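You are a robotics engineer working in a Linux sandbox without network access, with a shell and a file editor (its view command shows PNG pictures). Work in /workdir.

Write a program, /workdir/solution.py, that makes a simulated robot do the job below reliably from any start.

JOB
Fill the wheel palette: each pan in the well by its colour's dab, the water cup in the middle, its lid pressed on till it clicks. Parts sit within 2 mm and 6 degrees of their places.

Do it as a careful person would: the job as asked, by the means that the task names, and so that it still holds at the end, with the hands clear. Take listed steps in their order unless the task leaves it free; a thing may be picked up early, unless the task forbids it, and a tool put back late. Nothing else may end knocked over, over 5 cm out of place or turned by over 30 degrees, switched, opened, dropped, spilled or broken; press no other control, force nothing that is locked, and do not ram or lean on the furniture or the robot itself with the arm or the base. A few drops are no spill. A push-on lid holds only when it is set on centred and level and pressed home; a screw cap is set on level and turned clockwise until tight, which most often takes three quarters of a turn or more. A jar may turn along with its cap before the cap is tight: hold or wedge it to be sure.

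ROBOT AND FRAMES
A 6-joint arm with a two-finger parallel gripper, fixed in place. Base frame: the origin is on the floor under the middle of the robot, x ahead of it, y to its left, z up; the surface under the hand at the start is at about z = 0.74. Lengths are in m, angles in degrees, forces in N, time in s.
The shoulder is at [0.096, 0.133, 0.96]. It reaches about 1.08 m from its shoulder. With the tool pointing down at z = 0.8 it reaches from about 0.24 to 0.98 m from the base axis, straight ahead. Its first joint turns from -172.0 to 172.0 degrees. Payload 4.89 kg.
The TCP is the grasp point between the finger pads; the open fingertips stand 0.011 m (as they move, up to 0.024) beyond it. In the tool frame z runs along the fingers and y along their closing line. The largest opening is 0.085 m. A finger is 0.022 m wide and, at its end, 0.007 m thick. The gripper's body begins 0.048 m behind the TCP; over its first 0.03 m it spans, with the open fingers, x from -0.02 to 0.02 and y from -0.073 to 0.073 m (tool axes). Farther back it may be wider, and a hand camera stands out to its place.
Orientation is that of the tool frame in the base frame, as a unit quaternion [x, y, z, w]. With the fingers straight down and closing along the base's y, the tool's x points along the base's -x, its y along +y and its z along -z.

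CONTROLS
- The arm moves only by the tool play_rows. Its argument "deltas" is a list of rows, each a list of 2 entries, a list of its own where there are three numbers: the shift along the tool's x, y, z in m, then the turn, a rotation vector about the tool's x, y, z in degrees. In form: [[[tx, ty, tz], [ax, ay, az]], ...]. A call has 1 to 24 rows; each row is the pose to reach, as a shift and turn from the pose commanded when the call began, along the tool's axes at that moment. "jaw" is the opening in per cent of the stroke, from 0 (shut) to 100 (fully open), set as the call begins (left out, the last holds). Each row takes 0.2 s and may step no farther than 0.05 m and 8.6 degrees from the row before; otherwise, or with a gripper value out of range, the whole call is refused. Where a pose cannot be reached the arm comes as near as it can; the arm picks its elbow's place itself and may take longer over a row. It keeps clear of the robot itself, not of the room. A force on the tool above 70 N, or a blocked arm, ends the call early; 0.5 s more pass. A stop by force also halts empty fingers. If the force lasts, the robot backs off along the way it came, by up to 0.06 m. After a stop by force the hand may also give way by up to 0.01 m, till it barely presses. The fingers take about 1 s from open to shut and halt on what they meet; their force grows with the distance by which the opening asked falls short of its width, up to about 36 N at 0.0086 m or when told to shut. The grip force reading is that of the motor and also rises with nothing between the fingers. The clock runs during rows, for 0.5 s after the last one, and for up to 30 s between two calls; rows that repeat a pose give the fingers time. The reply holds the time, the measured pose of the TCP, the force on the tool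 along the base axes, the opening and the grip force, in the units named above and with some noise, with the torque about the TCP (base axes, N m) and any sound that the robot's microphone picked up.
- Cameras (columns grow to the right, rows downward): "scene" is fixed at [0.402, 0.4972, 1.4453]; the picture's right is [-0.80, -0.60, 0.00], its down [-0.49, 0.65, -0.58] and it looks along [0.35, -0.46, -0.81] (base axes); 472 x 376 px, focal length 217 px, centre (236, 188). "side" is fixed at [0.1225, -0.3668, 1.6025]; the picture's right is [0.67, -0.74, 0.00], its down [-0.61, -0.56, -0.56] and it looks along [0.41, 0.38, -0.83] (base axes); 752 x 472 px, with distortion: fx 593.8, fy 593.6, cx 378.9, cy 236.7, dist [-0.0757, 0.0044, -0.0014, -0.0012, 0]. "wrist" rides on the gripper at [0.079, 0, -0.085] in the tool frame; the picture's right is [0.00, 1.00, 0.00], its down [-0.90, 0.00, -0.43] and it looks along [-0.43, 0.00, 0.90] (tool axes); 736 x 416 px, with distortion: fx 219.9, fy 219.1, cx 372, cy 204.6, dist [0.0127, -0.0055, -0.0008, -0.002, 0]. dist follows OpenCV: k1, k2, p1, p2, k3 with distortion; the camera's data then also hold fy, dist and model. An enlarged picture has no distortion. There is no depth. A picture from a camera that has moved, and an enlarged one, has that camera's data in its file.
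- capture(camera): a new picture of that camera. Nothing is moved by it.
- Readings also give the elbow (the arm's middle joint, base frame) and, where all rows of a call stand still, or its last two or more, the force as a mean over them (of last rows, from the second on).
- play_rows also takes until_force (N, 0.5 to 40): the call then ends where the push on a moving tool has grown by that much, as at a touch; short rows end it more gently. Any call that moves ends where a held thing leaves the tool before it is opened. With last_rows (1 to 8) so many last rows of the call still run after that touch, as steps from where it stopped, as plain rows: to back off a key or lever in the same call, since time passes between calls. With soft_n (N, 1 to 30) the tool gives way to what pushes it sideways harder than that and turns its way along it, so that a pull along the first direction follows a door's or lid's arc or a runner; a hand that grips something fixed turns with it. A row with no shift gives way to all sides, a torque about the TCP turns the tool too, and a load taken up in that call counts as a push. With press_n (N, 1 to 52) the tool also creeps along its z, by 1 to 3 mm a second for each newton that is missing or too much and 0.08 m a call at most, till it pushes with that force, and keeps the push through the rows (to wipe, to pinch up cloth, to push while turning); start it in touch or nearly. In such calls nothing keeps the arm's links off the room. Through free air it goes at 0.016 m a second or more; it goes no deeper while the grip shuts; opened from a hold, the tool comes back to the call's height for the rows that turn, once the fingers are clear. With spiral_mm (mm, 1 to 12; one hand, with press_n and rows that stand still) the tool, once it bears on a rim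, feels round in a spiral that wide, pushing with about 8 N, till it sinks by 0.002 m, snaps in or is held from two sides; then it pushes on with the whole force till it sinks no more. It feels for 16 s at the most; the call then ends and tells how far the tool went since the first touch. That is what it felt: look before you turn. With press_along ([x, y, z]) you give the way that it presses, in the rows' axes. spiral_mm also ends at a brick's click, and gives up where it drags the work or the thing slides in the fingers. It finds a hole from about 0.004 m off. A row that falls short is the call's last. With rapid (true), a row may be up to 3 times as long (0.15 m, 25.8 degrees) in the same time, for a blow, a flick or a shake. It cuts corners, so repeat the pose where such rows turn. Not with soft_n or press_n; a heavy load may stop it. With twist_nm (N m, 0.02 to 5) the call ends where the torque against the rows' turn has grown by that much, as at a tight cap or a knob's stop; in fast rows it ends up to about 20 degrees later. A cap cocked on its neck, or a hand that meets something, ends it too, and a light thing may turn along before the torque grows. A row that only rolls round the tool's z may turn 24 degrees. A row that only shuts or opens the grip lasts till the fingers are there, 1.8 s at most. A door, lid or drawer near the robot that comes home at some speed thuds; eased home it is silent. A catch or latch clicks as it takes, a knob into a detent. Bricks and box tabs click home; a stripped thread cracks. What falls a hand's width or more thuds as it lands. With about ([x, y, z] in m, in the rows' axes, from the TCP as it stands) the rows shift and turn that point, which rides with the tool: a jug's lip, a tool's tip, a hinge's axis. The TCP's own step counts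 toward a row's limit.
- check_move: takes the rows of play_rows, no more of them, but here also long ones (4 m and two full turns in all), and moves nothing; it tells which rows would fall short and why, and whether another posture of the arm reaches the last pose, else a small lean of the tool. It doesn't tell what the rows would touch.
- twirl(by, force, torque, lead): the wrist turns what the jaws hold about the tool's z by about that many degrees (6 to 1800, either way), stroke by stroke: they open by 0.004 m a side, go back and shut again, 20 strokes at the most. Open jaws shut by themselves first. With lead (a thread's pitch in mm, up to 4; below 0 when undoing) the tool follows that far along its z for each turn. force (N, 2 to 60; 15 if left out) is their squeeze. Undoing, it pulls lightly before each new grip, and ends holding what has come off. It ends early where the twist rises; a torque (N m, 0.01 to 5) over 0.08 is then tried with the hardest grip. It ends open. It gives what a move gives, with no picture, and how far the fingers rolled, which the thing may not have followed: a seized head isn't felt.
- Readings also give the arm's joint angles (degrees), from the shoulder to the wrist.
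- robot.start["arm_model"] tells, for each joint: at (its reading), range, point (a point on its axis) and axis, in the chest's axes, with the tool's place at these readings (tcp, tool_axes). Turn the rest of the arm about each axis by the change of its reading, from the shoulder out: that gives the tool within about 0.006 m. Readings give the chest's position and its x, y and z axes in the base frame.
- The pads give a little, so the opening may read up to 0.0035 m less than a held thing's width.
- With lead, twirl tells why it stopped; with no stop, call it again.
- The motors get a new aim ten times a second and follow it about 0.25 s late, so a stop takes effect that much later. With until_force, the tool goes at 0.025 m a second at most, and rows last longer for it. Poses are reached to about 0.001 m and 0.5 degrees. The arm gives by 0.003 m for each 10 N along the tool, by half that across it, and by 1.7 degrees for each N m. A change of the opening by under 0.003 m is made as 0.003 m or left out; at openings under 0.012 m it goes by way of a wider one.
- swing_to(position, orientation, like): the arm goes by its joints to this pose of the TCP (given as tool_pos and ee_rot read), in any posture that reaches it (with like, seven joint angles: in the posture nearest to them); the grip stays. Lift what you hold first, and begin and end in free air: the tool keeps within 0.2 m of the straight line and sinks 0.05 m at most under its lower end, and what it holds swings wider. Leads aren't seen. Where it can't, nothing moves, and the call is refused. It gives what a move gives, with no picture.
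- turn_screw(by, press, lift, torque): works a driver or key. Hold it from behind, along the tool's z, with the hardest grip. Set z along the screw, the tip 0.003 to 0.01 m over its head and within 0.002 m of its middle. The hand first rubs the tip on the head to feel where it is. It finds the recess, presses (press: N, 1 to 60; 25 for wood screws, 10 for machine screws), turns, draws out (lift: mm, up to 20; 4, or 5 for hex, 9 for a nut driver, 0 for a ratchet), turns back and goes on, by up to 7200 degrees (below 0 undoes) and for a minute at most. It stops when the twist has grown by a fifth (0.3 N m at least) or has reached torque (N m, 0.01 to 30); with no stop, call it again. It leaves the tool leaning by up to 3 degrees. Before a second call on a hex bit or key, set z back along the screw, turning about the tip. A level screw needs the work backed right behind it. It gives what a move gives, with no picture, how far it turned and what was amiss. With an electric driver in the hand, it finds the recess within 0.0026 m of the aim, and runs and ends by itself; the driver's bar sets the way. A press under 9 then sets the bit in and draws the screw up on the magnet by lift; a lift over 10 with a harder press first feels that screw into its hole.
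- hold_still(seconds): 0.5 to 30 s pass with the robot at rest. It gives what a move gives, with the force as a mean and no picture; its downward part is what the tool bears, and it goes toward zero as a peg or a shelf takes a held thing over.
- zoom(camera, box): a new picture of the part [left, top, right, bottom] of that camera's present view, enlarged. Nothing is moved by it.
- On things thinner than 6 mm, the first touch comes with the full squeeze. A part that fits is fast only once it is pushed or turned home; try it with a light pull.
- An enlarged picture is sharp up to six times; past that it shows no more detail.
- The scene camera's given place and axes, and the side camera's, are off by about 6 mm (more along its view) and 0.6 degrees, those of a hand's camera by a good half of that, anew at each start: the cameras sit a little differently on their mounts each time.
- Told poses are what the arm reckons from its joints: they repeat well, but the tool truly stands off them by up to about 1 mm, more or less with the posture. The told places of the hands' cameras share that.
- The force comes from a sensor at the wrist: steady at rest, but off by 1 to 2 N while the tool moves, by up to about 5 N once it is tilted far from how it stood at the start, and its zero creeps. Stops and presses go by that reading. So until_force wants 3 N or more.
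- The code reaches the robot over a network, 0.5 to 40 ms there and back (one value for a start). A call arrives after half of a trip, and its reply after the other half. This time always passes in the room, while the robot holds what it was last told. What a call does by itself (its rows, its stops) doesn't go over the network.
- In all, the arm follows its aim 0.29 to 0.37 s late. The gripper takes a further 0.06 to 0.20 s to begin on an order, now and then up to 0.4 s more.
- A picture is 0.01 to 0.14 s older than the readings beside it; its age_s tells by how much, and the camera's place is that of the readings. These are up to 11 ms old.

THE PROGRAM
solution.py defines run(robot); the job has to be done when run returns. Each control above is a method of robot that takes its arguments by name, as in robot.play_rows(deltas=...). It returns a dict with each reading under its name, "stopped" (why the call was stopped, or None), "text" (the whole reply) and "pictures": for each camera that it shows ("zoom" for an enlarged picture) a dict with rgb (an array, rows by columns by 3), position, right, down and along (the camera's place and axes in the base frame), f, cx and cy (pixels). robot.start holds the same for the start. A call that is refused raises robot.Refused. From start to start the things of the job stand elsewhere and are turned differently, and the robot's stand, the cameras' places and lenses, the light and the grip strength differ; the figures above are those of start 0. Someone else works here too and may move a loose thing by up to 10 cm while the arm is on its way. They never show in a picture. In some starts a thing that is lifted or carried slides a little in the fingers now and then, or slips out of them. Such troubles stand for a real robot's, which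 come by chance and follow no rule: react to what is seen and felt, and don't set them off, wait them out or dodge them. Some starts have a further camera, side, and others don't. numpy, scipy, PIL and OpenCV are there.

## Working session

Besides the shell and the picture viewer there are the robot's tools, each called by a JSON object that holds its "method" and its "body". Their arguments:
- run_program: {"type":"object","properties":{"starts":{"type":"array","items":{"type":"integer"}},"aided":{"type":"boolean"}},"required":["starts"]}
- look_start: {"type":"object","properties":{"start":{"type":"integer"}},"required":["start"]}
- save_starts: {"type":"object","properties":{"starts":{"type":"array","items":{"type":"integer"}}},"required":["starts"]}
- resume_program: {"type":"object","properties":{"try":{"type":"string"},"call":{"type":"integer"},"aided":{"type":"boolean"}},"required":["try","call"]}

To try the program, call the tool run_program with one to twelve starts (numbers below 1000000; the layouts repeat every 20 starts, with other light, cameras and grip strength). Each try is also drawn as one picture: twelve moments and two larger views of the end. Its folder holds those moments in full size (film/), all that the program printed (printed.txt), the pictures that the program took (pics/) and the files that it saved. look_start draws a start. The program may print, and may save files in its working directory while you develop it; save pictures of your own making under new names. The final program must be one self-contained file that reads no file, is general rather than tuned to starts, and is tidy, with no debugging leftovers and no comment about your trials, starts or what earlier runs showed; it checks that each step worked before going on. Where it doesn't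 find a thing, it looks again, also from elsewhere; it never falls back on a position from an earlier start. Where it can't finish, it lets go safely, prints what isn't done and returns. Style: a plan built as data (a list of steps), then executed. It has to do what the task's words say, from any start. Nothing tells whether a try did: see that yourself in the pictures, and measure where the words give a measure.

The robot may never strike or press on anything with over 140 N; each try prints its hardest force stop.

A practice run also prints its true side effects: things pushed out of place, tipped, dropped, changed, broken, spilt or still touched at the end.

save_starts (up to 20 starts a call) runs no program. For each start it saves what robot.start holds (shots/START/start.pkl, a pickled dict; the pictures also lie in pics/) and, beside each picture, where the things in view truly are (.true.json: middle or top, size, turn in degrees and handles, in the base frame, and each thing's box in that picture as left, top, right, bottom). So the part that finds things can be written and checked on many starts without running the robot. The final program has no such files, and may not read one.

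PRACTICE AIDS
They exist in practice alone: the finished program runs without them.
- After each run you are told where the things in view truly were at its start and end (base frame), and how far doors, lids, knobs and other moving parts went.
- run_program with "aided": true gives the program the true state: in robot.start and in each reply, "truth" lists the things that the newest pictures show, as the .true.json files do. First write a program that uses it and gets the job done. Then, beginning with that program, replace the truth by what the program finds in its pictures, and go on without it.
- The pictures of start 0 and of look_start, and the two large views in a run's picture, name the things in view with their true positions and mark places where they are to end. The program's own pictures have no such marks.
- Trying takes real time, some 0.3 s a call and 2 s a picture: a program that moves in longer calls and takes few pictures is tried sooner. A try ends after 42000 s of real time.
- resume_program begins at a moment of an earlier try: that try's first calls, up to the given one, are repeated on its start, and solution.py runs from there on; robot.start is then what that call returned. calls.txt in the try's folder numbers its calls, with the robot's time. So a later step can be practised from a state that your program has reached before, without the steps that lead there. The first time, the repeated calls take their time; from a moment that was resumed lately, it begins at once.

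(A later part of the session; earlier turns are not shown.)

```bash
cd /workdir; ls; ls src runs; cat src/00_head.py src/10_geometry.py src/20_view.py src/40_arm.py
```

```text
cal0.npy
devlib.py
eng.py
fit0.py
fit1.py
fit2.py
fit3.py
geo.py
pics
runs
shots
solution.py
src
start0
v
runs:
002_start1
003_start1
004_start0
005_start0
006_start0
007_start0
008_start12
008_start14
008_start18
008_start19
008_start2
008_start4
008_start7
008_start8

src:
00_head.py
10_geometry.py
20_view.py
40_arm.py
"""Fills the wheel palette: nine pans by their dabs, the water cup in the middle, its lid on.

Everything is found with the wrist camera, which is first calibrated on the palette itself.
A pose is a 4 x 4 matrix in the base frame; a thing's origin is the middle of its top.
"""
from dataclasses import dataclass
from itertools import product

import cv2
import numpy as np
from numpy.linalg import inv, norm
from scipy.ndimage import gaussian_filter1d
from scipy.optimize import least_squares, linear_sum_assignment
from scipy.spatial.transform import Rotation

MM = 0.001
DEG = np.pi / 180
UP = np.array([0.0, 0.0, 1.0])
DOWNWARD = np.diag([-1.0, 1.0, -1.0, 1.0])

TABLE_Z = 0.74
BOARD_SIZE = (240 * MM, 620 * MM, 8 * MM)
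PALETTE_RADIUS, PALETTE_HEIGHT = 97 * MM, 12 * MM
WELL_SIZE, WELL_DEPTH = (31.7 * MM, 20.7 * MM), 4 * MM
WELL_CIRCLE, DAB_CIRCLE, MIDDLE_WELL_RADIUS = 62 * MM, 88 * MM, 22.5 * MM

PAINTS = {"red": (175, 40, 40), "orange": (215, 105, 35), "yellow": (225, 185, 45),
          "green": (60, 140, 60), "teal": (45, 145, 150), "blue": (65, 90, 175),
          "purple": (120, 75, 160), "pink": (225, 140, 175), "brown": (125, 80, 55)}


class Setback(Exception):
    """An attempt didn't work; the step may be tried again."""


# ---------------------------------------------------------------- geometry

def frame(position=(0, 0, 0), turn=(0, 0, 0)):
    """A 4 x 4 pose from a position and a rotation vector in radians."""
    pose = np.eye(4)
    pose[:3, :3] = cv2.Rodrigues(np.array(turn, float))[0]
    pose[:3, 3] = position
    return pose


def spin(degrees, axis=UP):
    return frame(turn=np.radians(degrees) * np.asarray(axis, float))


def twist(pose):
    """Position and rotation vector of a pose, as six numbers."""
    return np.r_[pose[:3, 3], Rotation.from_matrix(pose[:3, :3]).as_rotvec()]


def carry(pose, points):
    return np.asarray(points, float) @ pose[:3, :3].T + pose[:3, 3]


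def heading(pose):
    return np.degrees(np.arctan2(pose[1, 0], pose[0, 0]))


def tilt(pose):
    """Degrees between a pose's z axis and the vertical, up or down."""
    return np.degrees(np.arccos(min(1.0, abs(pose[2, 2]))))


def levelled(pose):
    return frame(pose[:3, 3]) @ spin(heading(pose))


def hand_pose(position, yaw=0.0, pitch=0.0):
    """The tool pointing down; at yaw 0 its camera is on the robot's side."""
    return frame(position) @ spin(yaw) @ spin(pitch, (0, 1, 0)) @ DOWNWARD


def wrap(degrees, period=360.0):
    return (degrees + period / 2) % period - period / 2


def apart(a, b):
    """Distance of two poses as seen from above."""
    return float(np.hypot(*(a[:2, 3] - b[:2, 3])))


# ---------------------------------------------------------------- pictures and outline fitting

class View:
    """An enlarged wrist picture; `mount` corrects the camera's told place."""

    def __init__(self, picture, mount):
        self.rgb = np.asarray(picture["rgb"], np.float32)
        self.white = self.rgb.min(axis=2)
        axes = np.column_stack([picture["right"], picture["down"], picture["along"]])
        self.told = frame(picture["position"], Rotation.from_matrix(axes).as_rotvec())
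        self.camera = self.told @ mount
        self.focal = picture["f"]
        self.centre = np.array([picture["cx"], picture["cy"]]) - 0.5
        self.size = np.array(self.rgb.shape[1::-1])

    def project(self, points):
        local = (np.asarray(points) - self.camera[:3, 3]) @ self.camera[:3, :3]
        return local[..., :2] / np.maximum(local[..., 2:], 1e-3) * self.focal + self.centre

    def shows(self, pixels, margin=3):
        return np.all((pixels > margin) & (pixels < self.size - 1 - margin), axis=-1)

    def on_plane(self, pixels, z):
        flat = (np.asarray(pixels, float) - self.centre) / self.focal
        rays = np.concatenate([flat, np.ones_like(flat[..., :1])], axis=-1) @ self.camera[:3, :3].T
        return self.camera[:3, 3] + rays * (z - self.camera[2, 3]) / np.minimum(rays[..., 2:], -0.3)

    def pixels_per_metre(self, point):
        return self.focal / max(0.02, (point - self.camera[:3, 3]) @ self.camera[:3, 2])

    def colours(self, points):
        return sample(self.rgb, self.project(points)[None])[0]


class Plan:
    """A view redrawn as from straight above, for things at height z, one millimetre to the pixel."""

    def __init__(self, view, z):
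        corners = view.on_plane(np.array([[0, 0], [1, 0], [0, 1], [1, 1]]) * view.size, z)
        self.origin = np.r_[corners[:, :2].min(axis=0), z]
        shape = ((corners[:, :2].max(axis=0) - self.origin[:2]) / MM).astype(int)
        pixels = view.project(self.place(np.stack(np.indices(shape), axis=-1)))
        blur = 0.5 * MM * view.pixels_per_metre(view.on_plane(view.size / 2, z))
        self.rgb = sample(cv2.GaussianBlur(view.rgb, (0, 0), blur), pixels)
        self.shown = view.shows(pixels, 1)

    def place(self, cells):
        cells = np.asarray(cells, float)
        return self.origin + MM * np.concatenate([cells, np.zeros_like(cells[..., :1])], axis=-1)

    def discs(self, inner, outer, step, least):
        """Places, best first, where the log brightness steps by `step` between two radii all round."""
        image = np.log(np.where(self.shown, self.rgb.min(axis=2) + 8, np.nan)).astype(np.float32)
        pad = int(outer / MM) + 2
        padded = np.pad(image, pad, constant_values=np.nan)
        votes = np.zeros_like(image)
        for angle in np.arange(32) * np.pi / 16:
            rings = []
            for radius in (inner, outer):
                row, column = pad + np.round(radius / MM * np.array([np.cos(angle), np.sin(angle)])).astype(int)
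                rings.append(padded[row:row + image.shape[0], column:column + image.shape[1]])
            votes += np.nan_to_num(np.clip((rings[1] - rings[0]) / step, -1, 1)) / 32
        votes = cv2.GaussianBlur(votes, (0, 0), 0.4 * (outer - inner) / MM / 2)
        found = []
        while votes.max() > least and len(found) < 4:
            cell = np.unravel_index(votes.argmax(), votes.shape)
            found.append((self.place(cell), float(votes[cell])))
            cv2.circle(votes, (int(cell[1]), int(cell[0])), int(outer / MM), 0, -1)
        return found


def sample(image, pixels):
    pixels = pixels.astype(np.float32)
    return cv2.remap(image, pixels[..., 0], pixels[..., 1], cv2.INTER_LINEAR,
                     borderMode=cv2.BORDER_REPLICATE)


def circle(radius, rise, z=0.0, count=60):
    """Outline rows: a point, its outward normal, and +1 or -1 for brighter or darker outside."""
    angle = np.arange(count) * 2 * np.pi / count
    outward = np.column_stack([np.cos(angle), np.sin(angle), np.zeros(count)])
    return np.column_stack([outward * radius + z * UP, outward, np.full(count, rise)])


def rectangle(length, width, rise, count=9, corner=2.5 * MM):
    rows = []
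    for side in (1, -1):
        for x in np.linspace(corner - length / 2, length / 2 - corner, count):
            rows.append([x, side * width / 2, 0, 0, side, 0, rise])
        for y in np.linspace(corner - width / 2, width / 2 - corner, count * 2 // 3):
            rows.append([side * length / 2, y, 0, side, 0, 0, rise])
    return np.array(rows)


def moved(rows, pose):
    return np.column_stack([carry(pose, rows[:, :3]), rows[:, 3:6] @ pose[:3, :3].T, rows[:, 6]])


def facing(rows, eye):
    """Cosine between each outline point's normal and its way to the eye."""
    way = eye - rows[:, :3]
    return (way * rows[:, 3:6]).sum(axis=1) / norm(way, axis=1)


def find_edges(view, image, rows, pose, reach):
    """Looks for the strongest brightness step across each outline point, within reach."""
    points = carry(pose, rows[:, :3])
    outward = rows[:, 3:6] @ pose[:3, :3].T
    pixels = view.project(points)
    along = view.project(points + 1e-4 * np.cross(outward, pose[:3, 2])) - pixels
    along /= norm(along, axis=1, keepdims=True) + 1e-12
    across = along[:, ::-1] * [-1, 1]
    across *= np.sign((across * (view.project(points + 1e-4 * outward) - pixels)).sum(axis=1))[:, None]
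    span = np.ceil(max(2.0, reach * view.pixels_per_metre(pose[:3, 3]))) + 2
    offsets = np.arange(-span, span + 0.1, 0.5)
    line = pixels[:, None] + across[:, None] * offsets[None, :, None]
    profile = np.mean([sample(image, line + k * along[:, None]) for k in range(-2, 3)], axis=0)
    slope = 2 * rows[:, 6:] * gaussian_filter1d(profile, 1.5, axis=1, order=1)
    best = slope[:, 4:-4].argmax(axis=1) + 4
    before, peak, after = (slope[np.arange(len(rows)), best + k] for k in (-1, 0, 1))
    fraction = 0.25 * (before - after) / np.minimum(before - 2 * peak + after, -1e-9)
    edges = pixels + across * (offsets[best] + np.clip(fraction, -0.5, 0.5))[:, None]
    shown = view.shows(pixels)
    found = shown & (peak > 1.5) & (peak >= before) & (peak >= after)
    return rows[found, :3], edges[found], across[found], int(shown.sum())


def fit_outline(views, outline, pose, reaches, spread, images=None):
    """Moves a pose till outline(eye) lies on the views' edges, searching `reaches` mm in turn.

    `spread` tells how far it may stray: mm along and degrees about its own axes.
    Returns the pose and the share of the outline that lies on edges.
    """
    images = images or [view.white for view in views]
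    prior = 1 / (np.array(spread) * [MM, MM, MM, DEG, DEG, DEG]) ** 2
    scale = np.mean([view.pixels_per_metre(pose[:3, 3]) for view in views])
    state = np.zeros(6)

    def posed(values):
        return pose @ frame(values[:3], values[3:])

    def misfit(values, edges):
        return np.concatenate([((view.project(carry(posed(values), points)) - pixels) * across).sum(axis=1)
                               for view, (points, pixels, across, _) in zip(views, edges)])

    for reach in np.array(reaches) * MM:
        now = posed(state)
        edges = [find_edges(view, image, outline(carry(inv(now), view.camera[:3, 3])), now, reach)
                 for view, image in zip(views, images)]
        if sum(len(edge[0]) for edge in edges) < 8:
            return now, 0.0
        for soft in np.maximum(0.5, reach * scale * np.array([0.6, 0.35, 0.2, 0.12])):
            error = misfit(state, edges)
            slopes = np.column_stack([(misfit(state + 1e-6 * unit, edges) - error) / 1e-6 for unit in np.eye(6)])
            weight = 20 * len(views) / len(error) / (soft ** 2 + error ** 2)
            state = state - np.linalg.solve(slopes.T @ (slopes * weight[:, None]) + np.diag(prior),
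                                            slopes.T @ (weight * error) + prior * state)
    close = np.abs(misfit(state, edges)) < max(1.0, 0.25 * MM * scale)
    return posed(state), close.sum() / sum(edge[3] for edge in edges)


# ---------------------------------------------------------------- the arm and its camera

STROKE = 85 * MM
CAMERA_ON_TOOL = frame((0.079, 0, -0.085)) @ spin(-25.5, (0, 1, 0)) @ spin(90)
ROWS_PER_CALL = 24


def fingertip(opening):
    """How far the fingertips stand beyond the TCP at an opening."""
    return MM * np.interp(opening / MM, [0, 18, 30, 42, 51, 62, 74, 85], [23.7, 23.9, 23.2, 21.8, 20.4, 18.2, 14.8, 10.6])


class Arm:
    """Moves in base-frame poses, and keeps track of the commanded pose that rows start from."""

    def __init__(self, robot):
        self.robot = robot
        self.lens = robot.start["pictures"]["wrist"]
        self.mount = np.eye(4)
        self.heard = ""
        self.read(robot.start)
        self.aim = self.pose

    def read(self, reply):
        self.pose = frame(reply["tool_pos"], Rotation.from_quat(reply["ee_rot"]).as_rotvec())
        self.opening = reply["grip_width"]
        self.force = np.array(reply["wrist_force"])
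        self.stopped = reply["stopped"]
        self.heard += str(reply.get("heard", ""))

    def rows(self, poses):
        steps = [twist(inv(self.aim) @ pose) for pose in poses]
        return [[step[:3].tolist(), np.degrees(step[3:]).tolist()] for step in steps]

    def move(self, *goals, step=35 * MM, opening=None, **options):
        """Goes through the goals in straight lines. Returns False if something ended the move."""
        poses, start = [], self.aim
        for goal in goals:
            way = twist(inv(start) @ goal)
            count = int(max(1, np.ceil(norm(way[:3]) / step), np.ceil(norm(way[3:]) / (8 * DEG))))
            poses += [start @ frame(way[:3] * k / count, way[3:] * k / count) for k in range(1, count + 1)]
            start = goal
        poses.append(start)
        if opening is not None:
            options["jaw"] = float(np.clip(100 * opening / STROKE, 0, 100))
        for first in range(0, len(poses), ROWS_PER_CALL):
            part = poses[first:first + ROWS_PER_CALL]
            self.read(self.robot.play_rows(deltas=self.rows(part), **options))
            if self.stopped or norm(self.pose[:3, 3] - part[-1][:3, 3]) > 6 * MM:
                self.aim = self.pose
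                return False
            drift = 0.4 * twist(inv(part[-1]) @ self.pose)
            self.aim = part[-1] @ frame(drift[:3], drift[3:])
        return True

    def set_jaws(self, opening):
        self.read(self.robot.play_rows(deltas=self.rows([self.aim] * 4),
                                       jaw=float(np.clip(100 * opening / STROKE, 0, 100))))

    def travel(self, goal, height, **options):
        """Rises to a height, crosses, and comes down on the goal."""
        height = max(height, goal[2, 3])
        here, above = self.aim.copy(), goal.copy()
        here[2, 3], above[2, 3] = max(height, here[2, 3]), height
        goals = [pose for pose, end in ((here, self.aim), (above, goal)) if pose[2, 3] > end[2, 3] + MM]
        return self.move(*goals, goal, **options)

    def reaches(self, goal):
        reply = self.robot.check_move(deltas=self.rows([goal]))
        return reply

    def look(self, point, magnify):
        """An enlarged wrist picture with a point in its middle."""
        local = carry(inv(self.pose @ CAMERA_ON_TOOL @ self.mount), point)
        middle = np.array([self.lens["cx"], self.lens["cy"]]) + self.lens["f"] * local[:2] / local[2]
        return self.zoom(middle, magnify)

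    def look_ahead(self):
        """The widest enlarged picture that stays clear of the open fingers."""
        return self.zoom((self.lens["cx"], 0), 1.8)

    def zoom(self, middle, magnify):
        size = np.array(np.shape(self.lens["rgb"])[1::-1])
        half = size / 2 / magnify
        middle = np.clip(middle, half, size - half)
        reply = self.robot.zoom(camera="wrist", box=np.r_[middle - half, middle + half].tolist())
        return View(reply["pictures"]["zoom"], self.mount)
```

```bash
cd /workdir; cat solution.py | tail -n 90; tail -n 8 runs/008_start2/printed.txt | cut -c1-900; nproc; free -g
```

```text
        self.stopped = reply["stopped"]
        self.heard += str(reply.get("heard", ""))

    def rows(self, poses):
        steps = [twist(inv(self.aim) @ pose) for pose in poses]
        return [[step[:3].tolist(), np.degrees(step[3:]).tolist()] for step in steps]

    def move(self, *goals, step=35 * MM, opening=None, **options):
        """Goes through the goals in straight lines. Returns False if something ended the move."""
        poses, start = [], self.aim
        for goal in goals:
            way = twist(inv(start) @ goal)
            count = int(max(1, np.ceil(norm(way[:3]) / step), np.ceil(norm(way[3:]) / (8 * DEG))))
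            poses += [start @ frame(way[:3] * k / count, way[3:] * k / count) for k in range(1, count + 1)]
            start = goal
        poses.append(start)
        if opening is not None:
            options["jaw"] = float(np.clip(100 * opening / STROKE, 0, 100))
        for first in range(0, len(poses), ROWS_PER_CALL):
            part = poses[first:first + ROWS_PER_CALL]
            self.read(self.robot.play_rows(deltas=self.rows(part), **options))
            if self.stopped or norm(self.pose[:3, 3] - part[-1][:3, 3]) > 6 * MM:
                self.aim = self.pose
                return False
            drift = 0.4 * twist(inv(part[-1]) @ self.pose)
            self.aim = part[-1] @ frame(drift[:3], drift[3:])
        return True

    def set_jaws(self, opening):
        self.read(self.robot.play_rows(deltas=self.rows([self.aim] * 4),
                                       jaw=float(np.clip(100 * opening / STROKE, 0, 100))))

    def travel(self, goal, height, **options):
        """Rises to a height, crosses, and comes down on the goal."""
        height = max(height, goal[2, 3])
        here, above = self.aim.copy(), goal.copy()
        here[2, 3], above[2, 3] = max(height, here[2, 3]), height
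        goals = [pose for pose, end in ((here, self.aim), (above, goal)) if pose[2, 3] > end[2, 3] + MM]
        return self.move(*goals, goal, **options)

    def reaches(self, goal):
        reply = self.robot.check_move(deltas=self.rows([goal]))
        return reply

    def look(self, point, magnify):
        """An enlarged wrist picture with a point in its middle."""
        local = carry(inv(self.pose @ CAMERA_ON_TOOL @ self.mount), point)
        middle = np.array([self.lens["cx"], self.lens["cy"]]) + self.lens["f"] * local[:2] / local[2]
        return self.zoom(middle, magnify)

    def look_ahead(self):
        """The widest enlarged picture that stays clear of the open fingers."""
        return self.zoom((self.lens["cx"], 0), 1.8)

    def zoom(self, middle, magnify):
        size = np.array(np.shape(self.lens["rgb"])[1::-1])
        half = size / 2 / magnify
        middle = np.clip(middle, half, size - half)
        reply = self.robot.zoom(camera="wrist", box=np.r_[middle - half, middle + half].tolist())
        return View(reply["pictures"]["zoom"], self.mount)


def run(robot):
    import pickle
    a = Arm(robot); log = {}; T = {}
    zoom = robot.zoom
    class R:
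        def __getattr__(s, n): return getattr(robot, n)
        def zoom(s, **k):
            r = zoom(**k); s.last = r
            for t in r['truth']: T[t['name']] = t
            return r
    a.robot = R()
    def keep(n): log[n] = dict(pic=a.robot.last['pictures']['zoom'], truth=dict(T), tool=a.pose)
    for t in robot.start['truth']: T[t['name']] = t
    a.travel(hand_pose((.64, .02, 1.05)), 1.05); a.look_ahead(); keep('over')
    if 'wheel palette' not in T: a.travel(hand_pose((.75, .02, 1.05)), 1.05); a.look_ahead()
    c = np.array(T['wheel palette']['centre']); c[2] = .76
    for i, (yaw, pitch, dy) in enumerate([(0, 0, 0), (75, 0, 0), (0, -20, .05), (-75, 0, 0), (0, 15, -.05)]):
        a.travel(hand_pose(c, yaw, pitch) @ frame((-.02, dy, -.12)), 0.86); a.look(c, 1.7); keep(f'cal{i}')
    for i, dy in enumerate((.21, -.21)):
        a.travel(hand_pose((c[0] - .026, c[1] + dy, 1.05)), 1.05); a.look_ahead(); keep(f'survey{i}')
    names = sorted([n for n in T if 'pan' in n or 'cup' in n], key=lambda n: T[n]['centre'][1])
    for k, n in enumerate(names):
        p = np.array(T[n]['centre']); p[2] += T[n]['size'][2] / 2
        for i, yaw in enumerate((-40, 40) if k % 2 else (40, -40)):
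            a.travel(hand_pose((p[0], p[1], max(.825, p[2] + .05)), yaw) @ frame((-.01, 0, 0)), 0.83); a.look(p, 3); keep(f'{n}/{i}')
    print(a.reaches(hand_pose((.7, 0, .85))))
    print(a.reaches(hand_pose((.97, .3, .85))))
    pickle.dump(log, open('log.pkl', 'wb'))
{'stopped': None, 'text': 'every row is in reach', 'every row is in reach': '', 'truth': [{'name': 'red watercolour pan', 'centre': [0.564, 0.135, 0.754], 'size': [0.031, 0.02, 0.012], 'yaw': 115.0, 'tilt': 0, 'foot_top_z': [0.748, 0.76]}, {'name': 'orange watercolour pan', 'centre': [0.534, -0.254, 0.754], 'size': [0.031, 0.02, 0.012], 'yaw': 177.0, 'tilt': 0, 'foot_top_z': [0.748, 0.76]}, {'name': 'yellow watercolour pan', 'centre': [0.661, 0.252, 0.754], 'size': [0.031, 0.02, 0.012], 'yaw': 22.0, 'tilt': 0, 'foot_top_z': [0.748, 0.76]}, {'name': 'green watercolour pan', 'centre': [0.513, -0.066, 0.751], 'size': [0.031, 0.02, 0.012], 'yaw': 177.0, 'tilt': 20, 'foot_top_z': [0.74, 0.761]}, {'name': 'teal watercolour pan', 'centre': [0.653, 0.2, 0.754], 'size': [0.031, 0.02, 0.012], 'yaw': -6.0, 'tilt': 0, 'foot_top_z': [0.748, 0.76]}, {'name': 'blue watercolour pan', 'centre': [0.587, 0
{'stopped': None, 'text': 'would fall short: row 1 (row 1: joint 3 at its end (1 is at the shoulder); short by 0.043 m and 5.0 degrees; no clear posture reaches the last pose from here; it does with the tool turned by [21.0, -21.0, 0.0] degrees about the base axes)', 'would fall short': 'row 1 (row 1: joint 3 at its end (1 is at the shoulder); short by 0.043 m and 5.0 degrees; no clear posture reaches the last pose from here; it does with the tool turned by [21.0, -21.0, 0.0] degrees about the base axes)', 'truth': [{'name': 'red watercolour pan', 'centre': [0.564, 0.135, 0.754], 'size': [0.031, 0.02, 0.012], 'yaw': 115.0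, 'tilt': 0, 'foot_top_z': [0.748, 0.76]}, {'name': 'orange watercolour pan', 'centre': [0.534, -0.254, 0.754], 'size': [0.031, 0.02, 0.012], 'yaw': 177.0, 'tilt': 0, 'foot_top_z': [0.748, 0.76]}, {'name': 'yellow watercolour pan', 'centre': [0.661, 0.252, 0.754], 'size'
2
               total        used        free      shared  buff/cache   available
Mem:               3           0           3           0           0           3
Swap:              0           0           0
```

```bash
cd /workdir; cat > dev.py <<'EOF'
import pickle, numpy as np, cv2, glob, os, importlib, sys
os.system('cat src/*.py > eng.py')
from eng import *
STARTS=[2,4,7,8,12,14,18,19]
def load(s): return pickle.load(open(f'runs/008_start{s}/log.pkl','rb'))
def save(name, ims, cols=2, w=None):
    ims=[np.clip(i,0,255).astype(np.uint8) for i in ims]
    ims=[np.dstack([i]*3) if i.ndim==2 else i for i in ims]
    if w: ims=[cv2.resize(i,(w,int(i.shape[0]*w/i.shape[1])),interpolation=cv2.INTER_AREA if i.shape[1]>w else cv2.INTER_CUBIC) for i in ims]
    H=max(i.shape[0] for i in ims); W=max(i.shape[1] for i in ims)
    rows=(len(ims)+cols-1)//cols
    out=np.zeros((rows*H,cols*W,3),np.uint8)
    for k,i in enumerate(ims): out[k//cols*H:k//cols*H+i.shape[0],k%cols*W:k%cols*W+i.shape[1]]=i
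    cv2.imwrite(f'v/{name}.png',out[...,::-1])
def true_pose(t):
    return np.array(t['centre'])
EOF
python3 -c "
from dev import *
L=load(2)
print(L.keys())
print({k:(v.shape if hasattr(v,'shape') else v) for k,v in L['over']['pic'].items()})
print(L['over']['truth'].keys())
print(L['over']['truth']['wheel palette'])
save('a',[load(s)['over']['pic']['rgb'] for s in STARTS],2,w=700)
"
```

```text
dict_keys(['over', 'cal0', 'cal1', 'cal2', 'cal3', 'cal4', 'survey0', 'survey1', 'cup lid/0', 'cup lid/1', 'orange watercolour pan/0', 'orange watercolour pan/1', 'purple watercolour pan/0', 'purple watercolour pan/1', 'water cup/0', 'water cup/1', 'green watercolour pan/0', 'green watercolour pan/1', 'brown watercolour pan/0', 'brown watercolour pan/1', 'red watercolour pan/0', 'red watercolour pan/1', 'teal watercolour pan/0', 'teal watercolour pan/1', 'pink watercolour pan/0', 'pink watercolour pan/1', 'yellow watercolour pan/0', 'yellow watercolour pan/1', 'blue watercolour pan/0', 'blue watercolour pan/1'])
{'position': (3,), 'right': (3,), 'down': (3,), 'along': (3,), 'f': 396.1, 'cx': 365.7, 'cy': 367.9, 'age_s': 0.124, 'rgb': (416, 736, 3)}
dict_keys(['red watercolour pan', 'orange watercolour pan', 'yellow watercolour pan', 'green watercolour pan', 'teal watercolour pan', 'blue watercolour pan', 'purple watercolour pan', 'pink watercolour pan', 'brown watercolour pan', 'water cup', 'cup lid', 'painting cloth', 'wheel palette', 'palette project board', 'palette leaflet'])
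{'name': 'wheel palette', 'centre': [0.639, -0.024, 0.754], 'size': [0.195, 0.194, 0.012], 'yaw': -90.0, 'tilt': 0, 'foot_top_z': [0.748, 0.76]}
```

View /workdir/v/a.png

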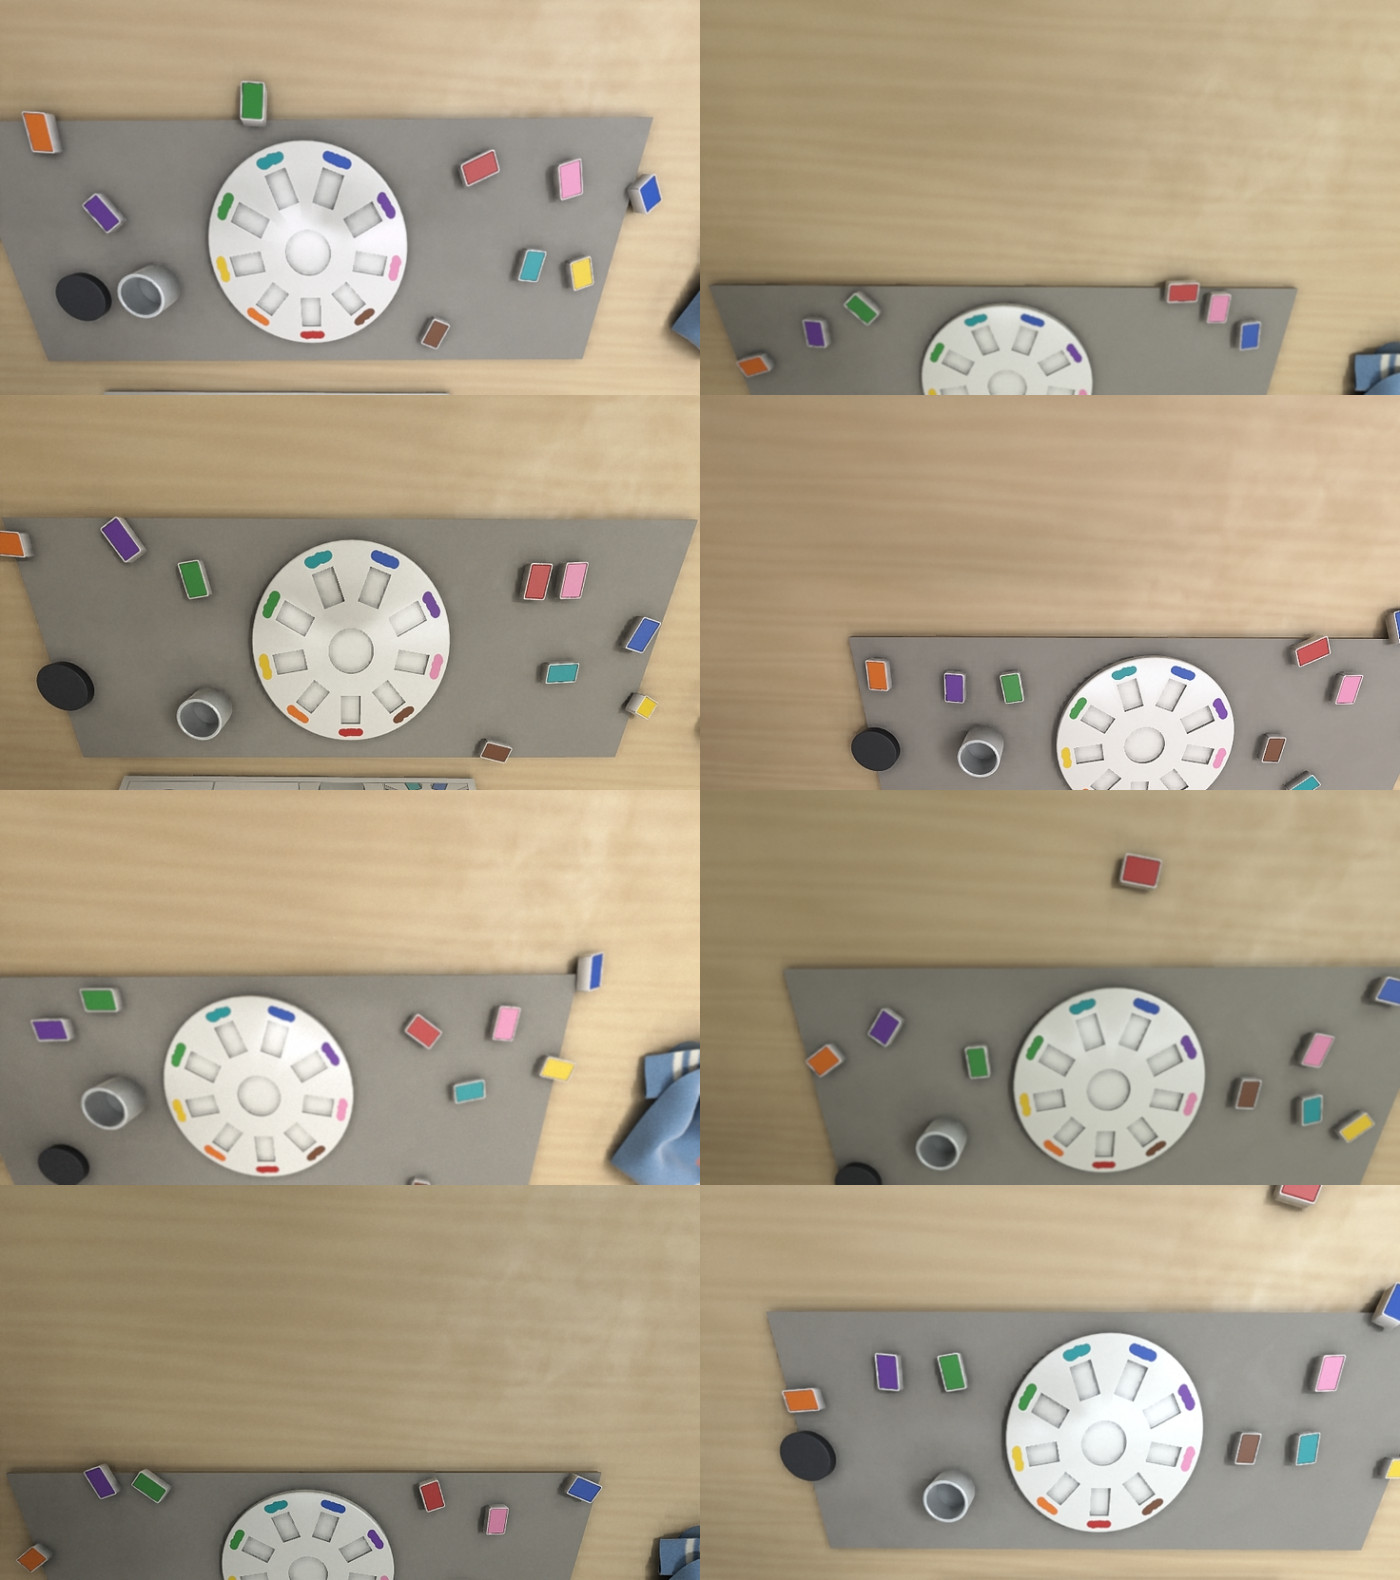

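```bash
cd /workdir; cat fit2.py | head -80; python3 -c "
from dev import *
L=load(14)
save('a',[L[k]['pic']['rgb'] for k in ['cal0','cal1','cal2','cal3','cal4','survey0','survey1']],2,w=736)
"
```

```text
from eng import *
import pickle
from scipy.optimize import minimize_scalar
np.set_printoptions(suppress=True,linewidth=200,precision=2)
L=pickle.load(open('runs/004_start0/log.pkl','rb')); mount=np.load('cal0.npy')[:6]
def VV(n): return [View(L[f'{n}{i}']['pictures']['zoom'],mount) for i in range(4)]
S=np.r_[[5*MM]*3,10*DEG,10*DEG,1e-4]
def resid(V,rows,pose,reach,vis=None):
    out=[]
    for v in V:
        r=rows if vis is None else rows[vis(facing(rows,carry(inv(pose),v.camera()[:3,3])))]
        P,u,n,_=find_edges(v,v.white,r,pose,reach)
        d=((u-v.project(carry(pose,P)))*n).sum(1)/v.pixels_per_metre(pose[:3,3])*1000
        out.append(np.percentile(d,[25,50,75]))
    print('   resid mm',*out)
V=VV('water_cup')
for r in (18.5,19,19.5):
    T,q=fit_outline(V,lambda e:circle(r*MM,1),frame([.6402,-.125,.788]),np.array([2,1,.5,.4])*MM,S); print(r,twist(T)*1000,q)
T,q=fit_outline(V,lambda e:circle(19*MM,1),frame([.6402,-.125,.788]),np.array([2,1,.5,.4])*MM,S)
resid(V,circle(19*MM,1),T,.5*MM)
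for z in (-.5,-1,-1.5,-2): print('outer',z); resid(V,circle(22*MM,-1,z*MM),T,.8*MM,lambda f:f<0)
print('foot'); resid(V,circle(22*MM,-1,-40*MM),T,1*MM,lambda f:f>0)
V=VV('cup_lid')
for r,z0,z1 in ((25,-.5,-12),(25.3,-.5,-11.5),(24.7,-.5,-11.5),(25,-1,-11),(25,-.7,-11.7)):
    def lid(e):
        a,b=circle(r*MM,1,z0*MM),circle(r*MM,1,z1*MM)
        return np.vstack([a[facing(a,e)<0],b[facing(b,e)>0]])
    T,q=fit_outline(V,lid,frame([.6362,-.290,.758],[.3,0,0]),np.array([4,2,1,.5,.4])*MM,S); print(r,z0,z1,twist(T)*1000,tilt(T),q)
    resid(V,circle(r*MM,1,z0*MM),T,.8*MM,lambda f:f<0);resid(V,circle(r*MM,1,z1*MM),T,.8*MM,lambda f:f>0)
V=VV('brown_watercolour_pan')
T=frame([.59332,.17088,.760],[0,0,-.026])
for nm,rows in (('inner',rectangle(.029,.018,1)),('outer',rectangle(.031,.020,-1))):
    print(nm,'near');resid(V,rows,T,.5*MM,lambda f:f>0.1)
    print(nm,'side');resid(V[:1],rows,T,.5*MM,lambda f:abs(f)<0.1)
    print(nm,'far');resid(V,rows,T,.5*MM,lambda f:f<-0.1)
S[5]=.2
for nm,o in (('inner',lambda e:rectangle(.029,.018,1)),('both',lambda e:np.vstack([rectangle(.029,.018,1),rectangle(.031,.02,-1)]))):
  for v in V:
    t,q=fit_outline([v],o,T,np.array([.8,.5,.4,.4])*MM,S); print(nm,twist(inv(T)@t)*np.r_[1e3,1e3,1e3,57,57,57],q)
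```

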